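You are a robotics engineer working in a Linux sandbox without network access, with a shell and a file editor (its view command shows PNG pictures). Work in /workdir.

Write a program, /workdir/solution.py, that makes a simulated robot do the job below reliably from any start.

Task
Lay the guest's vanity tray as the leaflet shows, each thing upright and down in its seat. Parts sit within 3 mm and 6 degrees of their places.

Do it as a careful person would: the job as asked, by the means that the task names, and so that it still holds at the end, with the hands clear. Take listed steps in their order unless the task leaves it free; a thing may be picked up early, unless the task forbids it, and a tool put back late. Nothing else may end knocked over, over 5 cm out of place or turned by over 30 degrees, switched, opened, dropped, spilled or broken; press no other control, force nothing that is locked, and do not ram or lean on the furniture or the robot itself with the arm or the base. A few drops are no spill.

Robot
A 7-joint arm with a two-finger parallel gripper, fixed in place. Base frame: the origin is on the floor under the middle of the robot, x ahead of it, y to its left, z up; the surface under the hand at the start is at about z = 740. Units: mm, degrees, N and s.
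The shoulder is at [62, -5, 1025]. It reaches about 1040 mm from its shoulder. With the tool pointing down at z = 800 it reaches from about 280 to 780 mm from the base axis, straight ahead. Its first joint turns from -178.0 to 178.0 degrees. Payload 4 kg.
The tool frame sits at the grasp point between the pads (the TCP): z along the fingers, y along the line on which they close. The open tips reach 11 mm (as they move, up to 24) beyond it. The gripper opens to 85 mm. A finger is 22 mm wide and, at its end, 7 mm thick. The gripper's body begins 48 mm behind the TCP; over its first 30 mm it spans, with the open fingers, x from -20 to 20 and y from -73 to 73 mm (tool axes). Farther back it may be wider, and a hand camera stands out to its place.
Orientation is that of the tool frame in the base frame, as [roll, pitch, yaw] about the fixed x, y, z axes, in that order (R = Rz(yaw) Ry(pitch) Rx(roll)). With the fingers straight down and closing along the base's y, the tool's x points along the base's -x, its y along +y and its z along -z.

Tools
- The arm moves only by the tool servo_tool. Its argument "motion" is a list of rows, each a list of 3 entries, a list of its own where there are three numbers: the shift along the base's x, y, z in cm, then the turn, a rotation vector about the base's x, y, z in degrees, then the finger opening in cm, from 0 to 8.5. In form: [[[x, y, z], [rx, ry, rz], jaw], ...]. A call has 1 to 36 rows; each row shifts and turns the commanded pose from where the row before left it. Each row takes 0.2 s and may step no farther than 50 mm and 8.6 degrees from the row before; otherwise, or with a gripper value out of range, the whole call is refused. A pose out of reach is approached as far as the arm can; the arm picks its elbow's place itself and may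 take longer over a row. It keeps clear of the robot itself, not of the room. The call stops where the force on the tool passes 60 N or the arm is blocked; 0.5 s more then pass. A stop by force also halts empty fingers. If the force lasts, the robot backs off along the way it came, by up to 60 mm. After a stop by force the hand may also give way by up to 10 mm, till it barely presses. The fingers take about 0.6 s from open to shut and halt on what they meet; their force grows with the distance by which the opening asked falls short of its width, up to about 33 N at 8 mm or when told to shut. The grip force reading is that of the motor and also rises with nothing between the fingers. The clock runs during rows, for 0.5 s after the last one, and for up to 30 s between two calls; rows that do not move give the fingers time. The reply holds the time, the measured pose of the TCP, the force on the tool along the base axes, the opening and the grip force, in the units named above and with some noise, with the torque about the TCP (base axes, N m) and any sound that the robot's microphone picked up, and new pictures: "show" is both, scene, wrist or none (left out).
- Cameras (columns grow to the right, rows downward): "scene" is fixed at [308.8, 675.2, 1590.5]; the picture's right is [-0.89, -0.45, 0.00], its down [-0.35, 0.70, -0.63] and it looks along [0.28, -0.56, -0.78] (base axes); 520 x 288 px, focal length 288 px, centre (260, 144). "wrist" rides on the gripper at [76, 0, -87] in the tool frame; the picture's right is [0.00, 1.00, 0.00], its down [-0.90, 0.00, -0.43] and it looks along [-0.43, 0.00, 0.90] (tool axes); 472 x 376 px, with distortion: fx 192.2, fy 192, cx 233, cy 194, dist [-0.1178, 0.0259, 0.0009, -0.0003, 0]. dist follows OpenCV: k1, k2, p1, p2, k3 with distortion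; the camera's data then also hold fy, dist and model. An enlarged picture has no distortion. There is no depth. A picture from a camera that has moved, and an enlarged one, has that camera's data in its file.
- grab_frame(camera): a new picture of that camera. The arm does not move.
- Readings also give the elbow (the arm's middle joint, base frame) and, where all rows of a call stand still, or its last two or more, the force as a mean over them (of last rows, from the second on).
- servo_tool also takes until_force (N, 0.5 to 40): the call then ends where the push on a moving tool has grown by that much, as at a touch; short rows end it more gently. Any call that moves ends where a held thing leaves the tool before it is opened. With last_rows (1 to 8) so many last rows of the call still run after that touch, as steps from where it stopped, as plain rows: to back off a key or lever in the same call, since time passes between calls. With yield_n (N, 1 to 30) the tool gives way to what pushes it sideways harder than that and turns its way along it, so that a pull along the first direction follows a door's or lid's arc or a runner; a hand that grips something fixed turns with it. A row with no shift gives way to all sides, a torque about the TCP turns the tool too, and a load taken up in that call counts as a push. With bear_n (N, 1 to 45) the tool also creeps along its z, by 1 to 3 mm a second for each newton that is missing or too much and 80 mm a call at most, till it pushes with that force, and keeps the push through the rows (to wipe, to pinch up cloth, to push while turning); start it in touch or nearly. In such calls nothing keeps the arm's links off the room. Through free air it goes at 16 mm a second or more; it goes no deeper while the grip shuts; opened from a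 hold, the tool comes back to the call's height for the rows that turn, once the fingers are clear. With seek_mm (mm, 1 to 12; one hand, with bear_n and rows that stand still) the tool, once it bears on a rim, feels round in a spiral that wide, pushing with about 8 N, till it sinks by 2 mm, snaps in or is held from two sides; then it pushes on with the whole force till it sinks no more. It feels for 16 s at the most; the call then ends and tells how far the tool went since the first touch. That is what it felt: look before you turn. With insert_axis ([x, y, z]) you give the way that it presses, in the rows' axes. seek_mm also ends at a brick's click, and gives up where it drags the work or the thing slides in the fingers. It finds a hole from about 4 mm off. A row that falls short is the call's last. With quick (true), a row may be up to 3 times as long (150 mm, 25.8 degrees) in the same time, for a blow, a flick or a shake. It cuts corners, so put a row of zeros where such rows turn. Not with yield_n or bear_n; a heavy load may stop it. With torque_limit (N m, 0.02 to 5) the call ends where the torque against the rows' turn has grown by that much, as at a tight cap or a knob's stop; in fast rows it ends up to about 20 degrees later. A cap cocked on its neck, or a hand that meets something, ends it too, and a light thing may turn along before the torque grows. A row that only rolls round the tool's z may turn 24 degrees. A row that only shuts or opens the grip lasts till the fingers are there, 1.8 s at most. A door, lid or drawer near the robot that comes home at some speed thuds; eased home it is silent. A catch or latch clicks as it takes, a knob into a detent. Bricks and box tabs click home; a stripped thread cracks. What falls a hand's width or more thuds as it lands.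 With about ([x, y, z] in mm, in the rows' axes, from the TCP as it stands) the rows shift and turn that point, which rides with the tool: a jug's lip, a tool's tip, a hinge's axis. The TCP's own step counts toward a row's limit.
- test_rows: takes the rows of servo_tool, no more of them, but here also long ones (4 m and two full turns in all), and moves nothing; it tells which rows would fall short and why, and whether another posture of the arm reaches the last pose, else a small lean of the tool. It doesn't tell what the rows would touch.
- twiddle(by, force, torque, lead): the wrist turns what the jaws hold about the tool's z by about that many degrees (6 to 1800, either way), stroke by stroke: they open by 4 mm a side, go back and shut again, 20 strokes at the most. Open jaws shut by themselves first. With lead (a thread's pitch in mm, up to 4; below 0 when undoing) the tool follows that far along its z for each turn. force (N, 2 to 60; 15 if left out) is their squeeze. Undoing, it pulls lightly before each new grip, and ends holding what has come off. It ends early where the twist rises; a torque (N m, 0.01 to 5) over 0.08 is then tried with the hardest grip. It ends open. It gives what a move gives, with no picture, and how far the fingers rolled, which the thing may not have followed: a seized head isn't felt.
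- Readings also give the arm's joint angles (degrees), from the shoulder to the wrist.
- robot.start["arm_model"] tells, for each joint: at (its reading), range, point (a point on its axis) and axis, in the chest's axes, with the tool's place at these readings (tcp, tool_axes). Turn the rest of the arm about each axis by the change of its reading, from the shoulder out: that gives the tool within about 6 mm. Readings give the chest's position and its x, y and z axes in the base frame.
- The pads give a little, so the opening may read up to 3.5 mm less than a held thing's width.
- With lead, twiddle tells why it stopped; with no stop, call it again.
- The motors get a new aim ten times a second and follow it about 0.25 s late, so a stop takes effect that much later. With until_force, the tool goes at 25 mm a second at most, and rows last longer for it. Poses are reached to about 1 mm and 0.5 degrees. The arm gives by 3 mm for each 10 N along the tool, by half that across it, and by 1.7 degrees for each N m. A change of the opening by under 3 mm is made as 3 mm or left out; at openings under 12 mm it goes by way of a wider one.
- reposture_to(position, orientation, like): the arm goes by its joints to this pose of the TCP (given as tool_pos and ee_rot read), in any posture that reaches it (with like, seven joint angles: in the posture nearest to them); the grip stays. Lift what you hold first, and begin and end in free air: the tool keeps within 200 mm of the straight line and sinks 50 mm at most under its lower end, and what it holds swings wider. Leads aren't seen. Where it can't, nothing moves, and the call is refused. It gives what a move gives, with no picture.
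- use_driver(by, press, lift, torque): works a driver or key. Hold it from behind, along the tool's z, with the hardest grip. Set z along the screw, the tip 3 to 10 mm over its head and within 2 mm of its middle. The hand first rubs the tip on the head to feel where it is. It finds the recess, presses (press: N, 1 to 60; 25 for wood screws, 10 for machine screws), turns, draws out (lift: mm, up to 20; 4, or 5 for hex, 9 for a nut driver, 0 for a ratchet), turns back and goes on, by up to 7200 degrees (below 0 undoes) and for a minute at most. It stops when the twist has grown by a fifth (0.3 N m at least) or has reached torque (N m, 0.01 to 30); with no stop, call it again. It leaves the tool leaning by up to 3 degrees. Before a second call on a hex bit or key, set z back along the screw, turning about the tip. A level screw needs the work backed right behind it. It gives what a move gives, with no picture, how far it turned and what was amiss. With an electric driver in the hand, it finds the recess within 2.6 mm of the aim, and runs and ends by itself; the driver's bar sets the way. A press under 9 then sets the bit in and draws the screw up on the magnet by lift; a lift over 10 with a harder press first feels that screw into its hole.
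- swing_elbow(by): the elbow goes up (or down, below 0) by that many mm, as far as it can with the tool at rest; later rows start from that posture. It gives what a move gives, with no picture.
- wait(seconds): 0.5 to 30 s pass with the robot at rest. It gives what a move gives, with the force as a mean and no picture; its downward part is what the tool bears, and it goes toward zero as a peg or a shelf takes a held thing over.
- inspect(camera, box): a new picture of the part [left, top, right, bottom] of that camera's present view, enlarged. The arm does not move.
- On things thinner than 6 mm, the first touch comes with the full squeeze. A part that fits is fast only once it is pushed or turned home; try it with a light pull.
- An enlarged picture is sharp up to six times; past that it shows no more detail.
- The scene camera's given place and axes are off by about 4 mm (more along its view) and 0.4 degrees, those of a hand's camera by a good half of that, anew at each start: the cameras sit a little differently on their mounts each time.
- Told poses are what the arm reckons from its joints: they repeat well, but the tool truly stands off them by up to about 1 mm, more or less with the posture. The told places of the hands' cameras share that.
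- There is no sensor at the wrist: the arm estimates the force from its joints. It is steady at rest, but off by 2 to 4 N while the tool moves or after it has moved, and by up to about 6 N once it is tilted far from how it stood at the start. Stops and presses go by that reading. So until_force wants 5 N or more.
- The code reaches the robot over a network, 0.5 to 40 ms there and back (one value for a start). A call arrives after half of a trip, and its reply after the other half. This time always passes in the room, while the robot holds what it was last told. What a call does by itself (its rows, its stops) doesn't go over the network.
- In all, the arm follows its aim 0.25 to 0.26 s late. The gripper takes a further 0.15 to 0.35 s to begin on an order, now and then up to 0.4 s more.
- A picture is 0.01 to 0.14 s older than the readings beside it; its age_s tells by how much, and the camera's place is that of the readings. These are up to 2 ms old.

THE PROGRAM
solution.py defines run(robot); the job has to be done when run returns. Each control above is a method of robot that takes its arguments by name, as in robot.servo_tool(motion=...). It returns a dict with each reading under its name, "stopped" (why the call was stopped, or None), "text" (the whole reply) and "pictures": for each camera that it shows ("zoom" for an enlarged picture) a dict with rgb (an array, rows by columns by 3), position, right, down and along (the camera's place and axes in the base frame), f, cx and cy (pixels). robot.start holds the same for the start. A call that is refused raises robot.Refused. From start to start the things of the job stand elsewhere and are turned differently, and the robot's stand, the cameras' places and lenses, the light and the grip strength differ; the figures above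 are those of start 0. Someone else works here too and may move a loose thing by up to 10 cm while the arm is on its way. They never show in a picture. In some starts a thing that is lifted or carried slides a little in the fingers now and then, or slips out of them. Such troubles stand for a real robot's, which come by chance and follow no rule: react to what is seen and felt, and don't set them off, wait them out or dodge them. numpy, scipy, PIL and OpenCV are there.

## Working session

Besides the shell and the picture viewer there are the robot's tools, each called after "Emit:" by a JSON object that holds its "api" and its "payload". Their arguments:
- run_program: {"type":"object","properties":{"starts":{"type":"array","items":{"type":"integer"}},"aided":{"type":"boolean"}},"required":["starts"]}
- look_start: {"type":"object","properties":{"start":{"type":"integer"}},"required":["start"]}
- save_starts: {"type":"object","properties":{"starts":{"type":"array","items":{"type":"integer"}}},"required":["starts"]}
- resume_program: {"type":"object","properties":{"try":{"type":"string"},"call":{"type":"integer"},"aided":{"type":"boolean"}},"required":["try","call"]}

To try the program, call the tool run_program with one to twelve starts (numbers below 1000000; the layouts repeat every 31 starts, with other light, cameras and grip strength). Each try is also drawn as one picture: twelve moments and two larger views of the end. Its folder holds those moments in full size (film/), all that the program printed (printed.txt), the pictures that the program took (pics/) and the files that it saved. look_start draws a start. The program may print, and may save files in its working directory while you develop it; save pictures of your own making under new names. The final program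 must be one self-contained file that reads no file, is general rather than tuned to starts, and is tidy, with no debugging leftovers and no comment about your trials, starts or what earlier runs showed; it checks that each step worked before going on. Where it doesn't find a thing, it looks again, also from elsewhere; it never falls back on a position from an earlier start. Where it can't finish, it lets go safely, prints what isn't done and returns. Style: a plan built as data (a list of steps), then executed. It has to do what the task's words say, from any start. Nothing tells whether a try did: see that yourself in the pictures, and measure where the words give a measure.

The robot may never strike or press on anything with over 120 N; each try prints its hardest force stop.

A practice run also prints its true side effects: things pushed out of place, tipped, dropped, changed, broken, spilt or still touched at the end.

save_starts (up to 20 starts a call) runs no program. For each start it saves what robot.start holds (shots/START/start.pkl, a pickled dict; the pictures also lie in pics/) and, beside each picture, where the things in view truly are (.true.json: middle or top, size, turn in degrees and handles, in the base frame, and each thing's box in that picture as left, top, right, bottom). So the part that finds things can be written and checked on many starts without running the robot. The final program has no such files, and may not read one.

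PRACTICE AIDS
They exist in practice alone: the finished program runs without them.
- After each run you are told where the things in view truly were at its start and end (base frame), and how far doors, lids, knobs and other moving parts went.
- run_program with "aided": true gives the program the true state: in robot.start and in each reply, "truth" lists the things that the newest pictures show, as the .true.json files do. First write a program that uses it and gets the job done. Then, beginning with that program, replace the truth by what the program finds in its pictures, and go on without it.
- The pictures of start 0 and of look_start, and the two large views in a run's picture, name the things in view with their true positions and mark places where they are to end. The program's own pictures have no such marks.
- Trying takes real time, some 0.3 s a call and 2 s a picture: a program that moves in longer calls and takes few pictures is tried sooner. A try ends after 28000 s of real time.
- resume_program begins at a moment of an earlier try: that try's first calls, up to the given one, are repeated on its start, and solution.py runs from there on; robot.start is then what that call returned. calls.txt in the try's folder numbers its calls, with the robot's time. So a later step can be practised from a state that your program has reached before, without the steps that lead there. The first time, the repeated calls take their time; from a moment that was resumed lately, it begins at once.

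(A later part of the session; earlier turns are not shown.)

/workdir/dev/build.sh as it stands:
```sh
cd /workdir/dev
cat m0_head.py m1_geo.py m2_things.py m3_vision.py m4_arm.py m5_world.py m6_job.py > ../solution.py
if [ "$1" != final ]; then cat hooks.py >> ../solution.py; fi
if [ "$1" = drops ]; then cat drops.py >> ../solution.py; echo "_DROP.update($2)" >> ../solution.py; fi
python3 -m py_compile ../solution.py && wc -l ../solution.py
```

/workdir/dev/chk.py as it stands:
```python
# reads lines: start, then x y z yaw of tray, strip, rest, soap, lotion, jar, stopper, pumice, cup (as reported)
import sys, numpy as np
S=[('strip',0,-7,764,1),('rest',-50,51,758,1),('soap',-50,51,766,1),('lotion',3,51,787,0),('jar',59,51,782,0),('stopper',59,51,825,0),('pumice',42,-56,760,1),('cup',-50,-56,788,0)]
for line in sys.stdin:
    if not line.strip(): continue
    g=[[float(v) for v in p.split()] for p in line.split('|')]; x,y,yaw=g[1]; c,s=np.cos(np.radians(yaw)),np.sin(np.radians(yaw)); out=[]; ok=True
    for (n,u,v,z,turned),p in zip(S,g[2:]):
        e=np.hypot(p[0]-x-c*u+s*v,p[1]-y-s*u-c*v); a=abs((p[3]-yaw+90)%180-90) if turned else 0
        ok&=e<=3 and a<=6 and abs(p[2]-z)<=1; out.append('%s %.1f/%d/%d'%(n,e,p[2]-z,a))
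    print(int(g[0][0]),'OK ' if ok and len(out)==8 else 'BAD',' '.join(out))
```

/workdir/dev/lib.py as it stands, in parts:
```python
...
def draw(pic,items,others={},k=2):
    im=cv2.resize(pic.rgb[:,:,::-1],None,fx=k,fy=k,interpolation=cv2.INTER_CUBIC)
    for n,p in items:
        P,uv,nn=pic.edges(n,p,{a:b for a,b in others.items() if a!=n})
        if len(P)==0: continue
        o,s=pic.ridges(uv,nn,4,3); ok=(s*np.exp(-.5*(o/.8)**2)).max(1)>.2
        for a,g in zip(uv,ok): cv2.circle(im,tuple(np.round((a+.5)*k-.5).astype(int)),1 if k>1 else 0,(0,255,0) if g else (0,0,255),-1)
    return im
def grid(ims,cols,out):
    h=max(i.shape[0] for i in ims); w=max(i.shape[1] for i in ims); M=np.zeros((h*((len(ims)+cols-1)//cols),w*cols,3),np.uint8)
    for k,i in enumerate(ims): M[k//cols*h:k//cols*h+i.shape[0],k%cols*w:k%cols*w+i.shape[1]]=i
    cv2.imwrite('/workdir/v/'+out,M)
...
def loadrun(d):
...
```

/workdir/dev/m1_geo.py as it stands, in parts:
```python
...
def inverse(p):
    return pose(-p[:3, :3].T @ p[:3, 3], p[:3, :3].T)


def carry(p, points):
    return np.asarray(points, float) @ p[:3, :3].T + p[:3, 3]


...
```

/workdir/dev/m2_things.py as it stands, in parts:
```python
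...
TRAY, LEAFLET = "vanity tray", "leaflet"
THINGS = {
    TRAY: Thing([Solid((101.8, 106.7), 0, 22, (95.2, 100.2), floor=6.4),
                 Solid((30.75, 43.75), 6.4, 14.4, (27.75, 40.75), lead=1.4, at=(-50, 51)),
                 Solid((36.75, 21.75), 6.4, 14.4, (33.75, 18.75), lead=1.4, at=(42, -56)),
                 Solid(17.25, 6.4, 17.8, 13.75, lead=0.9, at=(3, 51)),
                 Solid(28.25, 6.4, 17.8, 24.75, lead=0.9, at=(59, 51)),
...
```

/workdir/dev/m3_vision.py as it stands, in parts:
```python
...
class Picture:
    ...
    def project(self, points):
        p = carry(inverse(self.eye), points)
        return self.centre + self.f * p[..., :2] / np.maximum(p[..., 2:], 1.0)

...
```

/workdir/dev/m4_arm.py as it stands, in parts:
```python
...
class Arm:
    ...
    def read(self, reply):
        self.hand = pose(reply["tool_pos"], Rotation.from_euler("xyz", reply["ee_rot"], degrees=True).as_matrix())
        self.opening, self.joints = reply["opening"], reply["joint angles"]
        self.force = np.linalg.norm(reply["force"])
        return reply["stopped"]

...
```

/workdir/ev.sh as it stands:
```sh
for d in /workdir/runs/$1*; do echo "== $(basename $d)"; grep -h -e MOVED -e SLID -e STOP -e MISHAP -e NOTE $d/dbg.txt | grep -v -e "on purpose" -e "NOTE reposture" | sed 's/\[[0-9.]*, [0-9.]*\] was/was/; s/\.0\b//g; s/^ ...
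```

Emit:
{"api": "run_program", "payload": {"starts": [20,21,22,23,24,25,26,27,28,29,30]}}

```text
start 20: the program ran to its end; ended at 394 s after 227 calls; force stops 0; side effects: none; picture: runs/031_start20/film.png
truly, at the start (base frame, mm): vanity tray middle [569.0, 196.0, 751.0], turned -88.0 degrees; divider strip middle [504.0, 453.0, 762.0], turned 155.0 degrees; soap rest middle [488.0, 560.0, 756.0], turned -115.0 degrees; guest soap middle [597.0, 510.0, 760.0], turned -115.0 degrees; lotion miniature middle [540.0, 16.0, 785.0], turned -88.0 degrees; cotton jar middle [628.0, -75.0, 780.0], turned -88.0 degrees; jar stopper middle [538.0, -78.0, 759.0], turned -88.0 degrees; pumice stone middle [466.0, -24.0, 758.0], turned -88.0 degrees; rinsing cup middle [625.0, 19.0, 786.0], turned -88.0 degrees; jar parts tray middle [552.0, -31.0, 746.0], turned -88.0 degrees
truly, at the end (base frame, mm): vanity tray middle [570.0, 197.0, 751.0], turned -88.0 degrees; divider strip middle [563.0, 197.0, 764.0], turned -88.0 degrees; soap rest middle [619.0, 250.0, 758.0], turned -88.0 degrees; guest soap middle [618.0, 249.0, 766.0], turned -88.0 degrees; lotion miniature middle [622.0, 196.0, 787.0], turned -86.0 degrees; cotton jar middle [624.0, 140.0, 782.0], turned -11.0 degrees; jar stopper middle [624.0, 140.0, 825.0], turned -56.0 degrees; pumice stone middle [515.0, 153.0, 760.0], turned 93.0 degrees; rinsing cup middle [512.0, 244.0, 788.0], turned -56.0 degrees; jar parts tray middle [552.0, -31.0, 746.0], turned -88.0 degrees; soap parts tray middle [528.0, 504.0, 748.0], turned -115.0 degrees
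The tray is laid.

start 21: the program ran to its end; ended at 359 s after 206 calls; force stops 0; side effects: none; picture: runs/031_start21/film.png
truly, at the start (base frame, mm): vanity tray middle [639.0, 226.0, 751.0], turned -92.0 degrees; divider strip middle [644.0, 421.0, 762.0], turned -171.0 degrees; soap rest middle [571.0, 501.0, 756.0], turned -81.0 degrees; guest soap middle [690.0, 519.0, 760.0], turned -81.0 degrees; lotion miniature middle [639.0, 12.0, 785.0], turned -86.0 degrees; cotton jar middle [730.0, -76.0, 780.0], turned -86.0 degrees; jar stopper middle [640.0, -83.0, 759.0], turned -86.0 degrees; pumice stone middle [567.0, -31.0, 758.0], turned -86.0 degrees; rinsing cup middle [724.0, 18.0, 786.0], turned -86.0 degrees; jar parts tray middle [652.0, -35.0, 746.0], turned -86.0 degrees; soap parts tray middle [636.0, 475.0, 748.0], turned -81.0 degrees
truly, at the end (base frame, mm): vanity tray middle [639.0, 226.0, 751.0], turned -92.0 degrees; divider strip middle [632.0, 226.0, 764.0], turned -91.0 degrees; soap rest middle [691.0, 274.0, 758.0], turned -92.0 degrees; guest soap middle [692.0, 275.0, 766.0], turned -93.0 degrees; lotion miniature middle [691.0, 222.0, 787.0], turned -87.0 degrees; cotton jar middle [688.0, 166.0, 782.0], turned -13.0 degrees; jar stopper middle [689.0, 166.0, 825.0], turned -58.0 degrees; pumice stone middle [582.0, 187.0, 760.0], turned 88.0 degrees; rinsing cup middle [585.0, 279.0, 788.0], turned -58.0 degrees; jar parts tray middle [652.0, -35.0, 746.0], turned -86.0 degrees; soap parts tray middle [636.0, 475.0, 748.0], turned -81.0 degrees
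The tray is laid.

start 22: the program ran to its end; ended at 350 s after 205 calls; force stops 0; side effects: none; picture: runs/031_start22/film.png
truly, at the start (base frame, mm): vanity tray middle [609.0, 87.0, 751.0], turned -91.0 degrees; divider strip middle [530.0, 312.0, 762.0], turned -175.0 degrees; soap rest middle [463.0, 396.0, 756.0], turned -85.0 degrees; guest soap middle [582.0, 407.0, 760.0], turned -85.0 degrees; lotion miniature middle [574.0, -132.0, 785.0], turned -75.0 degrees; cotton jar middle [680.0, -201.0, 780.0], turned -75.0 degrees; jar stopper middle [593.0, -224.0, 759.0], turned -75.0 degrees; pumice stone middle [511.0, -187.0, 758.0], turned -75.0 degrees; rinsing cup middle [656.0, -110.0, 786.0], turned -75.0 degrees; jar parts tray middle [596.0, -174.0, 746.0], turned -75.0 degrees; vanity tray leaflet middle [934.0, 122.0, 873.0], turned -90.0 degrees
truly, at the end (base frame, mm): vanity tray middle [611.0, 87.0, 751.0], turned -91.0 degrees; divider strip middle [603.0, 88.0, 764.0], turned -91.0 degrees; soap rest middle [662.0, 135.0, 758.0], turned -91.0 degrees; guest soap middle [662.0, 134.0, 766.0], turned -92.0 degrees; lotion miniature middle [662.0, 82.0, 787.0], turned -61.0 degrees; cotton jar middle [660.0, 26.0, 782.0], turned -1.0 degrees; jar stopper middle [660.0, 26.0, 825.0], turned -46.0 degrees; pumice stone middle [554.0, 46.0, 760.0], turned 89.0 degrees; rinsing cup middle [556.0, 138.0, 788.0], turned -47.0 degrees; jar parts tray middle [596.0, -174.0, 746.0], turned -75.0 degrees; soap parts tray middle [526.0, 367.0, 748.0], turned -85.0 degrees
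The tray is laid.

start 23: the program ran to its end; ended at 407 s after 232 calls; force stops 0; side effects: none; picture: runs/031_start23/film.png
truly, at the start (base frame, mm): vanity tray middle [618.0, 199.0, 751.0], turned -94.0 degrees; divider strip middle [571.0, 390.0, 762.0], turned 179.0 degrees; soap rest middle [512.0, 481.0, 756.0], turned -91.0 degrees; guest soap middle [632.0, 480.0, 760.0], turned -91.0 degrees; lotion miniature middle [606.0, -79.0, 785.0], turned -101.0 degrees; cotton jar middle [671.0, -188.0, 780.0], turned -101.0 degrees; jar stopper middle [583.0, -170.0, 759.0], turned -101.0 degrees; pumice stone middle [525.0, -101.0, 758.0], turned -101.0 degrees; rinsing cup middle [689.0, -96.0, 786.0], turned -101.0 degrees; soap parts tray middle [571.0, 445.0, 748.0], turned -91.0 degrees
truly, at the end (base frame, mm): vanity tray middle [620.0, 199.0, 751.0], turned -94.0 degrees; divider strip middle [613.0, 199.0, 764.0], turned -94.0 degrees; soap rest middle [673.0, 245.0, 758.0], turned -94.0 degrees; guest soap middle [674.0, 246.0, 766.0], turned -93.0 degrees; lotion miniature middle [671.0, 193.0, 787.0], turned -90.0 degrees; cotton jar middle [667.0, 137.0, 782.0], turned -15.0 degrees; jar stopper middle [667.0, 137.0, 825.0], turned -75.0 degrees; pumice stone middle [560.0, 162.0, 760.0], turned 86.0 degrees; rinsing cup middle [568.0, 254.0, 788.0], turned -60.0 degrees; jar parts tray middle [607.0, -127.0, 746.0], turned -101.0 degrees; soap parts tray middle [572.0, 445.0, 748.0], turned -91.0 degrees
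The tray is laid.

start 24: the program ran to its end; ended at 342 s after 200 calls; force stops 0; side effects: none; picture: runs/031_start24/film.png
truly, at the start (base frame, mm): vanity tray middle [649.0, 202.0, 751.0], turned -88.0 degrees; divider strip middle [603.0, 394.0, 762.0], turned -168.0 degrees; soap rest middle [525.0, 470.0, 756.0], turned -78.0 degrees; guest soap middle [643.0, 495.0, 760.0], turned -78.0 degrees; lotion miniature middle [653.0, -64.0, 785.0], turned -83.0 degrees; cotton jar middle [749.0, -147.0, 780.0], turned -83.0 degrees; jar stopper middle [660.0, -158.0, 759.0], turned -83.0 degrees; pumice stone middle [583.0, -110.0, 758.0], turned -83.0 degrees; rinsing cup middle [737.0, -54.0, 786.0], turned -83.0 degrees; jar parts tray middle [669.0, -110.0, 746.0], turned -83.0 degrees
truly, at the end (base frame, mm): vanity tray middle [651.0, 202.0, 751.0], turned -88.0 degrees; divider strip middle [644.0, 202.0, 764.0], turned -88.0 degrees; soap rest middle [699.0, 255.0, 758.0], turned -88.0 degrees; guest soap middle [699.0, 255.0, 766.0], turned -88.0 degrees; lotion miniature middle [702.0, 202.0, 787.0], turned -78.0 degrees; cotton jar middle [704.0, 145.0, 782.0], turned -5.0 degrees; jar stopper middle [705.0, 145.0, 825.0], turned -51.0 degrees; pumice stone middle [597.0, 158.0, 760.0], turned 92.0 degrees; rinsing cup middle [593.0, 249.0, 788.0], turned -50.0 degrees; soap parts tray middle [591.0, 448.0, 748.0], turned -78.0 degrees
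The tray is laid.

start 25: the program ran to its end; ended at 362 s after 204 calls; force stops 0; side effects: none; picture: runs/031_start25/film.png
truly, at the start (base frame, mm): vanity tray middle [716.0, 60.0, 751.0], turned -88.0 degrees; divider strip middle [713.0, 271.0, 762.0], turned -164.0 degrees; soap rest middle [631.0, 341.0, 756.0], turned -74.0 degrees; guest soap middle [746.0, 375.0, 760.0], turned -74.0 degrees; lotion miniature middle [675.0, -188.0, 785.0], turned -87.0 degrees; cotton jar middle [765.0, -278.0, 780.0], turned -87.0 degrees; jar stopper middle [675.0, -282.0, 759.0], turned -87.0 degrees; pumice stone middle [602.0, -229.0, 758.0], turned -87.0 degrees; rinsing cup middle [760.0, -184.0, 786.0], turned -87.0 degrees; jar parts tray middle [688.0, -235.0, 746.0], turned -87.0 degrees
truly, at the end (base frame, mm): vanity tray middle [717.0, 61.0, 751.0], turned -88.0 degrees; divider strip middle [710.0, 60.0, 764.0], turned -88.0 degrees; soap rest middle [766.0, 112.0, 758.0], turned -88.0 degrees; guest soap middle [767.0, 112.0, 766.0], turned -88.0 degrees; lotion miniature middle [769.0, 59.0, 787.0], turned -70.0 degrees; cotton jar middle [771.0, 3.0, 782.0], turned 4.0 degrees; jar stopper middle [771.0, 3.0, 825.0], turned -56.0 degrees; pumice stone middle [663.0, 16.0, 760.0], turned -88.0 degrees; rinsing cup middle [660.0, 108.0, 788.0], turned -55.0 degrees; soap parts tray middle [698.0, 324.0, 748.0], turned -74.0 degrees
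The tray is laid.

start 26: the program ran to its end; ended at 347 s after 202 calls; force stops 0; side effects: none; picture: runs/031_start26/film.png
truly, at the start (base frame, mm): vanity tray middle [670.0, 114.0, 751.0], turned -86.0 degrees; divider strip middle [606.0, 335.0, 762.0], turned -171.0 degrees; soap rest middle [532.0, 414.0, 756.0], turned -81.0 degrees; guest soap middle [651.0, 433.0, 760.0], turned -81.0 degrees; lotion miniature middle [655.0, -124.0, 785.0], turned -83.0 degrees; cotton jar middle [751.0, -207.0, 780.0], turned -83.0 degrees; jar stopper middle [661.0, -218.0, 759.0], turned -83.0 degrees; pumice stone middle [585.0, -170.0, 758.0], turned -83.0 degrees; rinsing cup middle [739.0, -113.0, 786.0], turned -83.0 degrees; soap parts tray middle [597.0, 389.0, 748.0], turned -81.0 degrees
truly, at the end (base frame, mm): vanity tray middle [670.0, 114.0, 751.0], turned -86.0 degrees; divider strip middle [663.0, 114.0, 764.0], turned -86.0 degrees; soap rest middle [718.0, 168.0, 758.0], turned -86.0 degrees; guest soap middle [718.0, 168.0, 766.0], turned -86.0 degrees; lotion miniature middle [721.0, 115.0, 787.0], turned -63.0 degrees; cotton jar middle [725.0, 59.0, 782.0], turned -3.0 degrees; jar stopper middle [725.0, 59.0, 825.0], turned -64.0 degrees; pumice stone middle [616.0, 68.0, 760.0], turned 94.0 degrees; rinsing cup middle [610.0, 159.0, 788.0], turned -48.0 degrees; soap parts tray middle [597.0, 389.0, 748.0], turned -81.0 degrees; jar parts tray middle [670.0, -169.0, 746.0], turned -83.0 degrees
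The tray is laid.

start 27: the program ran to its end; ended at 349 s after 204 calls; force stops 0; side effects: none; picture: runs/031_start27/film.png
truly, at the start (base frame, mm): vanity tray middle [587.0, 96.0, 751.0], turned -91.0 degrees; divider strip middle [604.0, 365.0, 762.0], turned -165.0 degrees; soap rest middle [523.0, 437.0, 756.0], turned -75.0 degrees; guest soap middle [638.0, 468.0, 760.0], turned -75.0 degrees; lotion miniature middle [623.0, -100.0, 785.0], turned -95.0 degrees; cotton jar middle [700.0, -201.0, 780.0], turned -95.0 degrees; jar stopper middle [610.0, -193.0, 759.0], turned -95.0 degrees; pumice stone middle [545.0, -130.0, 758.0], turned -95.0 degrees; rinsing cup middle [707.0, -107.0, 786.0], turned -95.0 degrees; jar parts tray middle [629.0, -147.0, 746.0], turned -95.0 degrees
truly, at the end (base frame, mm): vanity tray middle [588.0, 96.0, 751.0], turned -91.0 degrees; divider strip middle [582.0, 97.0, 764.0], turned -91.0 degrees; soap rest middle [641.0, 145.0, 758.0], turned -91.0 degrees; guest soap middle [640.0, 145.0, 766.0], turned -91.0 degrees; lotion miniature middle [640.0, 92.0, 787.0], turned -81.0 degrees; cotton jar middle [639.0, 37.0, 782.0], turned -6.0 degrees; jar stopper middle [639.0, 37.0, 825.0], turned -81.0 degrees; pumice stone middle [531.0, 55.0, 760.0], turned 89.0 degrees; rinsing cup middle [534.0, 147.0, 788.0], turned -66.0 degrees; jar parts tray middle [629.0, -147.0, 746.0], turned -95.0 degrees
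The tray is laid.

start 28: the program ran to its end; ended at 360 s after 207 calls; force stops 0; side effects: none; picture: runs/031_start28/film.png
truly, at the start (base frame, mm): vanity tray middle [709.0, 153.0, 751.0], turned -91.0 degrees; divider strip middle [649.0, 369.0, 762.0], turned 171.0 degrees; soap rest middle [604.0, 467.0, 756.0], turned -99.0 degrees; guest soap middle [722.0, 448.0, 760.0], turned -99.0 degrees; lotion miniature middle [682.0, -54.0, 785.0], turned -82.0 degrees; cotton jar middle [779.0, -136.0, 780.0], turned -82.0 degrees; jar stopper middle [689.0, -148.0, 759.0], turned -82.0 degrees; pumice stone middle [612.0, -101.0, 758.0], turned -82.0 degrees; rinsing cup middle [766.0, -43.0, 786.0], turned -82.0 degrees
truly, at the end (base frame, mm): vanity tray middle [711.0, 153.0, 751.0], turned -92.0 degrees; divider strip middle [704.0, 154.0, 764.0], turned -92.0 degrees; soap rest middle [763.0, 202.0, 758.0], turned -91.0 degrees; guest soap middle [764.0, 202.0, 766.0], turned -91.0 degrees; lotion miniature middle [762.0, 148.0, 787.0], turned -68.0 degrees; cotton jar middle [760.0, 93.0, 782.0], turned 35.0 degrees; jar stopper middle [761.0, 93.0, 825.0], turned -54.0 degrees; pumice stone middle [654.0, 114.0, 760.0], turned 89.0 degrees; rinsing cup middle [656.0, 204.0, 788.0], turned -63.0 degrees; jar parts tray middle [698.0, -99.0, 746.0], turned -82.0 degrees
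The tray is laid.

start 29: the program ran to its end; ended at 402 s after 232 calls; force stops 0; side effects: none; picture: runs/031_start29/film.png
truly, at the start (base frame, mm): vanity tray middle [607.0, 134.0, 751.0], turned -93.0 degrees; divider strip middle [532.0, 323.0, 762.0], turned 171.0 degrees; soap rest middle [486.0, 421.0, 756.0], turned -99.0 degrees; guest soap middle [605.0, 403.0, 760.0], turned -99.0 degrees; lotion miniature middle [573.0, -109.0, 785.0], turned -81.0 degrees; cotton jar middle [671.0, -189.0, 780.0], turned -81.0 degrees; jar stopper middle [582.0, -202.0, 759.0], turned -81.0 degrees; pumice stone middle [504.0, -156.0, 758.0], turned -81.0 degrees; rinsing cup middle [657.0, -96.0, 786.0], turned -81.0 degrees; jar parts tray middle [590.0, -154.0, 746.0], turned -81.0 degrees
truly, at the end (base frame, mm): vanity tray middle [609.0, 135.0, 751.0], turned -93.0 degrees; divider strip middle [603.0, 135.0, 764.0], turned -93.0 degrees; soap rest middle [662.0, 182.0, 758.0], turned -93.0 degrees; guest soap middle [663.0, 181.0, 766.0], turned -93.0 degrees; lotion miniature middle [660.0, 130.0, 787.0], turned -70.0 degrees; cotton jar middle [658.0, 73.0, 782.0], turned -9.0 degrees; jar stopper middle [658.0, 73.0, 825.0], turned -55.0 degrees; pumice stone middle [552.0, 96.0, 760.0], turned 87.0 degrees; rinsing cup middle [556.0, 187.0, 788.0], turned -39.0 degrees; soap parts tray middle [540.0, 378.0, 748.0], turned -99.0 degrees; jar parts tray middle [590.0, -154.0, 746.0], turned -81.0 degrees
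Trouble: the part slipped out of the fingers.
The tray is laid.

start 30: the program ran to its end; ended at 333 s after 199 calls; force stops 0; side effects: none; picture: runs/031_start30/film.png
truly, at the start (base frame, mm): vanity tray middle [669.0, 109.0, 751.0], turned -59.0 degrees; divider strip middle [626.0, 370.0, 762.0], turned -160.0 degrees; soap rest middle [540.0, 435.0, 756.0], turned -70.0 degrees; guest soap middle [653.0, 475.0, 760.0], turned -70.0 degrees; lotion miniature middle [646.0, -125.0, 785.0], turned -83.0 degrees; cotton jar middle [742.0, -209.0, 780.0], turned -83.0 degrees; jar stopper middle [652.0, -219.0, 759.0], turned -83.0 degrees; pumice stone middle [576.0, -171.0, 758.0], turned -83.0 degrees; rinsing cup middle [731.0, -115.0, 786.0], turned -83.0 degrees; jar parts tray middle [662.0, -171.0, 746.0], turned -83.0 degrees
truly, at the end (base frame, mm): vanity tray middle [671.0, 108.0, 751.0], turned -59.0 degrees; divider strip middle [666.0, 104.0, 764.0], turned 120.0 degrees; soap rest middle [690.0, 178.0, 758.0], turned -59.0 degrees; guest soap middle [689.0, 178.0, 766.0], turned -59.0 degrees; lotion miniature middle [717.0, 132.0, 787.0], turned -38.0 degrees; cotton jar middle [745.0, 84.0, 782.0], turned -83.0 degrees; jar stopper middle [745.0, 84.0, 825.0], turned -68.0 degrees; pumice stone middle [644.0, 43.0, 760.0], turned -60.0 degrees; rinsing cup middle [598.0, 123.0, 788.0], turned -53.0 degrees; soap parts tray middle [608.0, 422.0, 748.0], turned -71.0 degrees; jar parts tray middle [662.0, -171.0, 746.0], turned -83.0 degrees
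The tray is laid.
```

```bash
cd /workdir/dev; python3 chk.py <<'E'
20|570 197 -88|563 197 764 -88|619 250 758 -88|618 249 766 -88|622 196 787|624 140 782|624 140 825|515 153 760 93|512 244 788
21|639 226 -92|632 226 764 -91|691 274 758 -92|692 275 766 -93|691 222 787|688 166 782|689 166 825|582 187 760 88|585 279 788
22|611 87 -91|603 88 764 -91|662 135 758 -91|662 134 766 -92|662 82 787|660 26 782|660 26 825|554 46 760 89|556 138 788
23|620 199 -94|613 199 764 -94|673 245 758 -94|674 246 766 -93|671 193 787|667 137 782|667 137 825|560 162 760 86|568 254 788
24|651 202 -88|644 202 764 -88|699 255 758 -88|699 255 766 -88|702 202 787|704 145 782|705 145 825|597 158 760 92|593 249 788
25|717 61 -88|710 60 764 -88|766 112 758 -88|767 112 766 -88|769 59 787|771 3 782|771 3 825|663 16 760 -88|660 108 788
26|670 114 -86|663 114 764 -86|718 168 758 -86|718 168 766 -86|721 115 787|725 59 782|725 59 825|616 68 760 94|610 159 788
27|588 96 -91|582 97 764 -91|641 145 758 -91|640 145 766 -91|640 92 787|639 37 782|639 37 825|531 55 760 89|534 147 788
28|711 153 -92|704 154 764 -92|763 202 758 -91|764 202 766 -91|762 148 787|760 93 782|761 93 825|654 114 760 89|656 204 788
29|609 135 -93|603 135 764 -93|662 182 758 -93|663 181 766 -93|660 130 787|658 73 782|658 73 825|552 96 760 87|556 187 788
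30|671 108 -59|666 104 764 120|690 178 758 -59|689 178 766 -59|717 132 787|745 84 782|745 84 825|644 43 760 -60|598 123 788
E
cd ..; ls runs/031_start20/film | tr '\n' ' '; python3 - <<'E'
import cv2,numpy as np
ims=[]
for s in range(20,31):
    im=cv2.imread(f'/workdir/runs/031_start{s}/film.png'); c=im[400:600,960:1280].copy()
    cv2.putText(c,str(s),(270,190),0,.8,(0,255,255),2); ims.append(cv2.resize(c,None,fx=1.25,fy=1.25,interpolation=cv2.INTER_CUBIC))
ims.append(0*ims[0]); cv2.imwrite('/workdir/v/ends.png',np.vstack([np.hstack(ims[i:i+3]) for i in range(0,12,3)]))
E
md5sum solution.py runs/031_start30/solution.py
```

```text
20 OK  strip 0.2/0/0 rest 1.3/0/0 soap 1.2/0/0 lotion 1.0/0/0 jar 1.0/0/0 stopper 1.0/0/0 pumice 0.5/0/1 cup 1.1/0/0
21 OK  strip 0.2/0/1 rest 0.7/0/0 soap 0.9/0/1 lotion 1.4/0/0 jar 0.7/0/0 stopper 1.3/0/0 pumice 1.1/0/0 cup 1.1/0/0
22 OK  strip 1.3/0/0 rest 1.4/0/0 soap 2.3/0/1 lotion 1.1/0/0 jar 1.5/0/0 stopper 1.5/0/0 pumice 0.3/0/0 cup 0.1/0/0
23 OK  strip 0.5/0/0 rest 1.4/0/0 soap 0.8/0/1 lotion 0.6/0/0 jar 0.5/0/0 stopper 0.5/0/0 pumice 1.6/0/0 cup 1.3/0/0
24 OK  strip 0.2/0/0 rest 1.7/0/0 soap 1.7/0/0 lotion 1.2/0/0 jar 0.2/0/0 stopper 1.0/0/0 pumice 0.5/0/0 cup 1.1/0/0
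25 OK  strip 0.8/0/0 rest 0.8/0/0 soap 1.1/0/0 lotion 1.2/0/0 jar 1.3/0/0 stopper 1.3/0/0 pumice 1.2/0/0 cup 1.2/0/0
26 OK  strip 0.5/0/0 rest 0.8/0/0 soap 0.8/0/0 lotion 0.4/0/0 jar 0.3/0/0 stopper 0.3/0/0 pumice 1.1/0/0 cup 1.2/0/0
27 OK  strip 1.3/0/0 rest 1.1/0/0 soap 0.2/0/0 lotion 1.1/0/0 jar 1.4/0/0 stopper 1.4/0/0 pumice 0.3/0/0 cup 1.1/0/0
28 OK  strip 0.8/0/0 rest 1.1/0/1 soap 0.9/0/1 lotion 0.3/0/0 jar 0.7/0/0 stopper 1.3/0/0 pumice 1.1/0/1 cup 1.2/0/0
29 OK  strip 1.1/0/0 rest 0.6/0/0 soap 1.3/0/0 lotion 0.7/0/0 jar 1.2/0/0 stopper 1.2/0/0 pumice 1.1/0/0 cup 0.9/0/0
30 OK  strip 1.1/0/1 rest 1.4/0/0 soap 0.9/0/0 lotion 0.8/0/0 jar 0.3/0/0 stopper 0.3/0/0 pumice 0.6/0/1 cup 1.2/0/0
00_0s.png 01_36s.png 02_58s.png 03_75s.png 04_102s.png 05_121s.png 06_153s.png 07_182s.png 08_232s.png 09_277s.png 10_350s.png 11_394s.png 4b0b0201ad1deb5e9998db911f35f750  solution.py
4b0b0201ad1deb5e9998db911f35f750  runs/031_start30/solution.py
```

View /workdir/runs/031_start29/film.png

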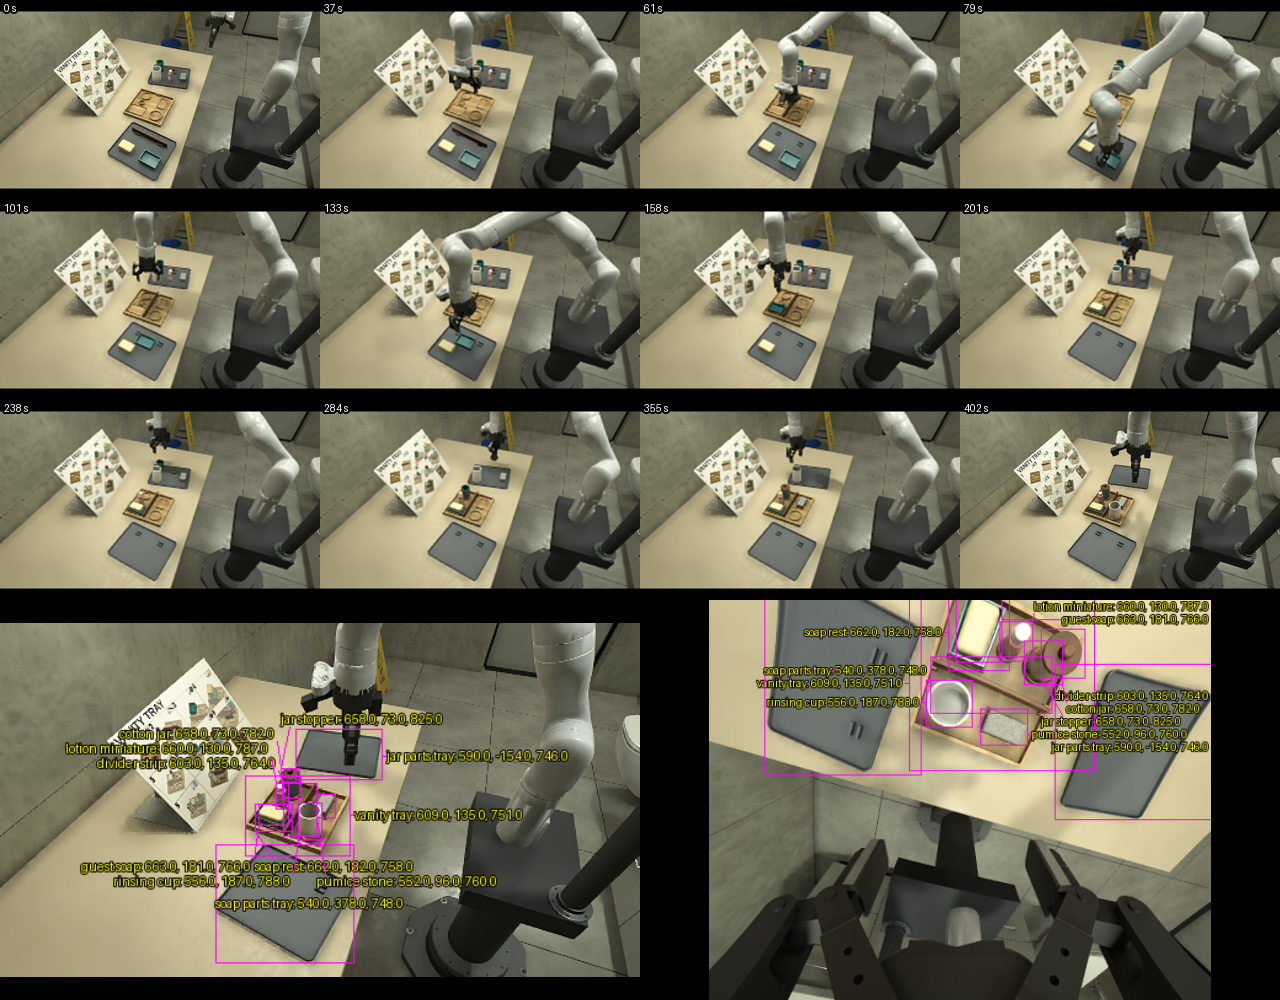

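View /workdir/v/ends.png

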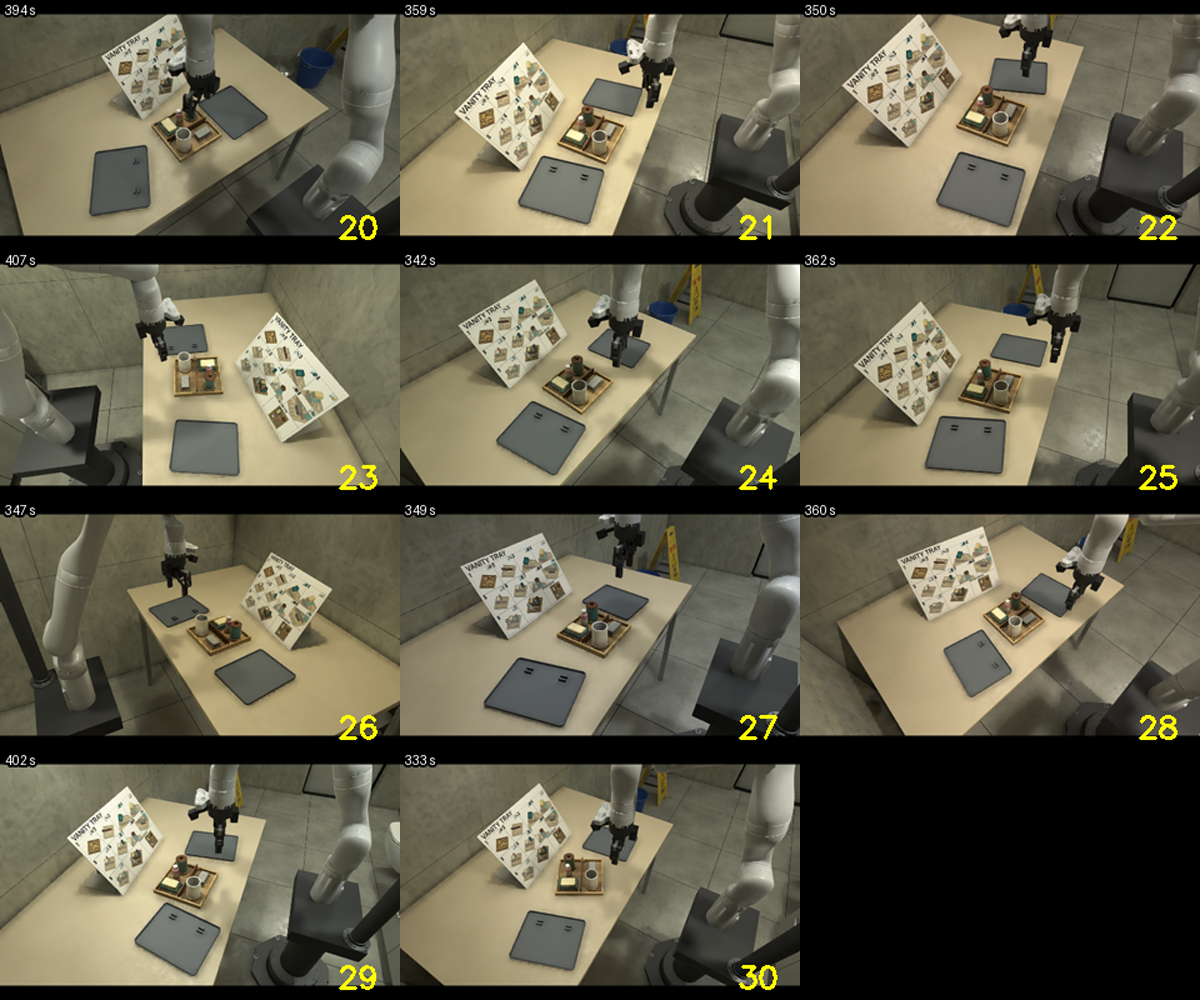

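```bash
cd /workdir; for s in 20 23 24; do echo -n "$s: "; awk '{printf "%s", ($4=="inspect"?"i":".")} END{print ""}' runs/031_start$s/calls.txt; done; ls runs/031_start20/pics | head -6; cat runs/031_start20/pics/$(ls runs/031_start20/pics | grep json | head -1) | head -c 500; echo; head -c 900 dev/t_leaf4.py
```

```text
20: .i.i.i.i.i.i.i.i....i.i.....i.i.i.i.i....i.i.....i.i.i.i.i....i.i.i.......i.i.i.i.i....i.i.....i.i.i.i.i....i.i.....i.i.i.i.i....i.i.i...........i.i.i.i.i....i.i.....i.i.i.i.i....i.i.....i.i.i.i.i.i.i.i.i.i.i.i.i.i.i.i.i.i.i.i.
23: .i.i.i.i.i.i.i.i....i.i.....i.i.i.i.i..i.i....i.i.i......i.i.i.i.i....i.i.......i.i.i.i.i....i.i.....i.i.i.i.i....i.i.....i.i.i.i.i....i.i...........i.i.i.i.i.....i.i.....i.i.i.i.i....i.i.....i.i.i.i.i.i.i.i.i.i.i.i.i.i.i.i.i.i.i.i.
24: .i.i.i.i.i.i.i.i....i.i.i.....i.i.i.i.i....i.i.....i.i.i.i.i....i.i.......i.i.i.i.i....i.i.....i.i.i.i.i....i.i.....i.i.i.i.i....i.i.i............i.i.i.i.i....i.i.....i.i.i.i.i....i.i.....i.i.i.i.i.i.
000_scene.json
000_scene.png
000_wrist.json
000_wrist.png
003_zoom.json
003_zoom.png
{"position": [15.3, 517.0, 1595.9], "right": [-0.5684, -0.8227, 0.0], "down": [-0.6435, 0.4446, -0.623], "along": [0.5126, -0.3541, -0.7822], "f": 336.7, "cx": 260.0, "cy": 144.0, "age_s": 0.081}
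from lib import *
import sys
ims=[]
for k in sys.argv[1:]:
    S=pickle.load(open(f'/workdir/shots/{k}/start.pkl','rb')); d=S['pictures']['scene']; P=Picture(Camera('scene',d),d,np.eye(4),85)
    r=spot(P,LEAFLET,{},ahead); print(k,[(round(m,2),round(yaw_of(p))) for m,p in r[:3]])
    ims+=[draw(P,[(LEAFLET,r[0][1])],k=1),cv2.cvtColor(np.clip(128+80*P.votes(LEAFLET),0,255).astype(np.uint8),cv2.COLOR_GRAY2BGR)]
grid(ims,4,'a.png')
```

```bash
cd /workdir; cp solution.py dev/old/c7/final.py; echo -n "126: "; awk '{printf "%s", ($4=="inspect"?"i":".")} END{print ""}' runs/028_start126/calls.txt; bash dev/build.sh
```

```text
126: .i.i.i.i.i.i.i.i....i.i.....i.i.i.i.i....i.i.....i.i.i.i.i....i.i.......i.i.i.i.i....i.i.....i.i.i.i.i....i.i.....i.i.i.i.i....i.i.i..........i.i.i.i.i....i.i.i..i.i.....i.i.i.i.i....i.i.....i.i.i.i.i.i.i.i.i.i.i.i.i.i.i.i.i.i.i.i.i.i.i.i.i.i.i.i.i.i.i.i.i.i.i.i.i.i.i.i.i.
1718 ../solution.py
```

Emit:
{"api": "run_program", "payload": {"starts": [20,23], "aided": true}}

```text
start 20: the program ran to its end; ended at 347 s after 205 calls; force stops 0; side effects: none; picture: runs/032_start20/film.png
truly, at the start (base frame, mm): vanity tray middle [569.0, 196.0, 751.0], turned -88.0 degrees; divider strip middle [504.0, 453.0, 762.0], turned 155.0 degrees; soap rest middle [488.0, 560.0, 756.0], turned -115.0 degrees; guest soap middle [597.0, 510.0, 760.0], turned -115.0 degrees; lotion miniature middle [540.0, 16.0, 785.0], turned -88.0 degrees; cotton jar middle [628.0, -75.0, 780.0], turned -88.0 degrees; jar stopper middle [538.0, -78.0, 759.0], turned -88.0 degrees; pumice stone middle [466.0, -24.0, 758.0], turned -88.0 degrees; rinsing cup middle [625.0, 19.0, 786.0], turned -88.0 degrees; jar parts tray middle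 [552.0, -31.0, 746.0], turned -88.0 degrees
truly, at the end (base frame, mm): vanity tray middle [570.0, 197.0, 751.0], turned -88.0 degrees; divider strip middle [563.0, 198.0, 764.0], turned -88.0 degrees; soap rest middle [618.0, 249.0, 758.0], turned -88.0 degrees; guest soap middle [618.0, 249.0, 766.0], turned -88.0 degrees; lotion miniature middle [621.0, 195.0, 787.0], turned -85.0 degrees; cotton jar middle [624.0, 140.0, 782.0], turned -11.0 degrees; jar stopper middle [624.0, 140.0, 825.0], turned -114.0 degrees; pumice stone middle [515.0, 154.0, 760.0], turned 92.0 degrees; rinsing cup middle [512.0, 245.0, 788.0], turned -55.0 degrees; jar parts tray middle [552.0, -31.0, 746.0], turned -88.0 degrees; soap parts tray middle [527.0, 503.0, 748.0], turned -115.0 degrees
The tray is laid.

start 23: the program ran to its end; ended at 419 s after 238 calls; force stops 0; side effects: none; picture: runs/032_start23/film.png
truly, at the start (base frame, mm): vanity tray middle [618.0, 199.0, 751.0], turned -94.0 degrees; divider strip middle [571.0, 390.0, 762.0], turned 179.0 degrees; soap rest middle [512.0, 481.0, 756.0], turned -91.0 degrees; guest soap middle [632.0, 480.0, 760.0], turned -91.0 degrees; lotion miniature middle [606.0, -79.0, 785.0], turned -101.0 degrees; cotton jar middle [671.0, -188.0, 780.0], turned -101.0 degrees; jar stopper middle [583.0, -170.0, 759.0], turned -101.0 degrees; pumice stone middle [525.0, -101.0, 758.0], turned -101.0 degrees; rinsing cup middle [689.0, -96.0, 786.0], turned -101.0 degrees; soap parts tray middle [571.0, 445.0, 748.0], turned -91.0 degrees
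truly, at the end (base frame, mm): vanity tray middle [619.0, 198.0, 751.0], turned -94.0 degrees; divider strip middle [612.0, 198.0, 764.0], turned -94.0 degrees; soap rest middle [673.0, 245.0, 758.0], turned -94.0 degrees; guest soap middle [673.0, 246.0, 766.0], turned -94.0 degrees; lotion miniature middle [670.0, 192.0, 787.0], turned -74.0 degrees; cotton jar middle [666.0, 136.0, 782.0], turned -7.0 degrees; jar stopper middle [666.0, 137.0, 825.0], turned -75.0 degrees; pumice stone middle [559.0, 160.0, 760.0], turned 86.0 degrees; rinsing cup middle [567.0, 252.0, 788.0], turned -60.0 degrees; jar parts tray middle [607.0, -127.0, 746.0], turned -101.0 degrees; soap parts tray middle [571.0, 444.0, 748.0], turned -91.0 degrees
The tray is laid.
```

```bash
cd /workdir; bash ev.sh 032; grep -n -B3 "seated false" runs/032_start23/dbg.txt | sed 's/\.0\b//g' | cut -c1-150 | head -30; cd dev; cat > t_fin.py <<'E'
import glob,re,collections,numpy as np,sys
R=collections.defaultdict(list)
for d in sorted(glob.glob('/workdir/runs/0[23]*')):
    try: t=open(d+'/dbg.txt').read()
    except: continue
    if 'DROP' in t or d[-14:]<'': continue
    if int(d.split('/')[-1][:3])<24: continue
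    last=t.split('\nreview')[-1]
    for m in re.finditer(r'seated (.*)\n.*q=([\d.]+)/([\d.]+).*\n.*q=([\d.]+)/([\d.]+).*by \[(.*)\]',last):
        R[m[1]].append((float(m[2]),float(m[5])-float(m[3]),float(m[6].split(',')[2])+3))
for k,a in R.items():
    a=np.array(a); print(k,len(a),'q',np.percentile(a[:,0],[0,10,50]).round(2),'gain',np.percentile(a[:,1],[50,90,100]).round(2),'rise',np.percentile(a[:,2],[50,90,100]).round(1))
E
python3 t_fin.py
```

```text
== 032_start20
MOVED jar stopper [598, -71, 759] yaw -86 tilt 0 was [538, -78, 759]
MOVED jar stopper [612, -70, 759] yaw -86 tilt 0 was [598, -71, 759]
NOTE approach false jar stopper
== 032_start23
SLID pumice stone [-0.4, -0, 2.4] tilt 1 was 1
NOTE seated false pumice stone
NOTE seated false pumice stone
NOTE seated false pumice stone
450-seated pumice stone
451-      fit pumice stone (0.4, 0.4, 0, 0, 0, 1) q=0.70/0.50 [559.9, 159.6, 746] yaw -93.8 tilt 0 by [-0.8, 0.1, 0]
452-      fit pumice stone (3, 3, 4, 4, 4, 2) q=0.80/0.61 [563, 161.5, 749.7] yaw -93.8 tilt 4.3 by [2.3, 1.9, 0.7]
453:   NOTE seated false pumice stone
--
564-seated pumice stone
565-      fit pumice stone (0.4, 0.4, 0, 0, 0, 1) q=0.69/0.50 [559.9, 159.7, 746] yaw -94 tilt 0 by [-0.9, 0, 0]
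566-      fit pumice stone (3, 3, 4, 4, 4, 2) q=0.84/0.65 [563, 161.6, 749.6] yaw -94.2 tilt 4.1 by [2.2, 1.9, 0.6]
567:   NOTE seated false pumice stone
--
621-seated pumice stone
622-      fit pumice stone (0.4, 0.4, 0, 0, 0, 1) q=0.69/0.48 [560.1, 159.7, 746] yaw -94.1 tilt 0 by [-0.9, 0, 0]
623-      fit pumice stone (3, 3, 4, 4, 4, 2) q=0.83/0.64 [563.2, 161.7, 749.8] yaw -94.1 tilt 4.1 by [2.2, 2, 0.8]
624:   NOTE seated false pumice stone
divider strip 41 q [0.72 0.8  0.89] gain [0.01 0.02 0.03] rise [0.2 0.5 0.7]
guest soap 41 q [0.86 0.9  0.95] gain [0.02 0.04 0.06] rise [0.1 0.4 0.5]
lotion miniature 41 q [0.7  0.77 0.83] gain [0.03 0.05 0.07] rise [0.7 0.9 1.2]
jar stopper 41 q [0.79 0.84 0.88] gain [0.01 0.02 0.04] rise [0.2 0.5 0.8]
pumice stone 41 q [0.71 0.75 0.81] gain [0.07 0.13 0.17] rise [1.4 3.  3.7]
rinsing cup 41 q [0.79 0.85 0.89] gain [0.07 0.11 0.16] rise [0.7 0.9 1.3]
```

```bash
cd /workdir/dev; cat > t_pum.py <<'E'
from lib import *
L=loadrun('032_start23'); n='pumice stone'; ims=[[],[],[]]
V=[v for v in L if v['stack'] and v['stack'][-1]=='review'][-3:]
for v in V:
    P=v['P']; tr=v['fits'][0][1]; fs=[f for f in v['fits'] if f[0]==n]
    P.told=fs[0][5][TRAY]@inverse(tr)@P.told
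    c=P.project(carry(fs[0][1],THINGS[n].middle)); k=3
    for j,items in enumerate(([],[(n,fs[0][1])],[(n,fs[1][1])])):
        im=draw(P,items,fs[0][5],k=k); ims[j].append(cv2.getRectSubPix(im,(400,330),tuple(((c+.5)*k).tolist())))
grid(sum(ims,[]),3,'a.png'); print(V[0]['T'][n])
E
python3 t_pum.py
```

```text
{'name': 'pumice stone', 'centre': [559.0, 160.0, 760.0], 'size': [66.0, 36.0, 28.0], 'yaw': 86.0, 'tilt': 0, 'foot_top_z': [746.0, 774.0]}
```

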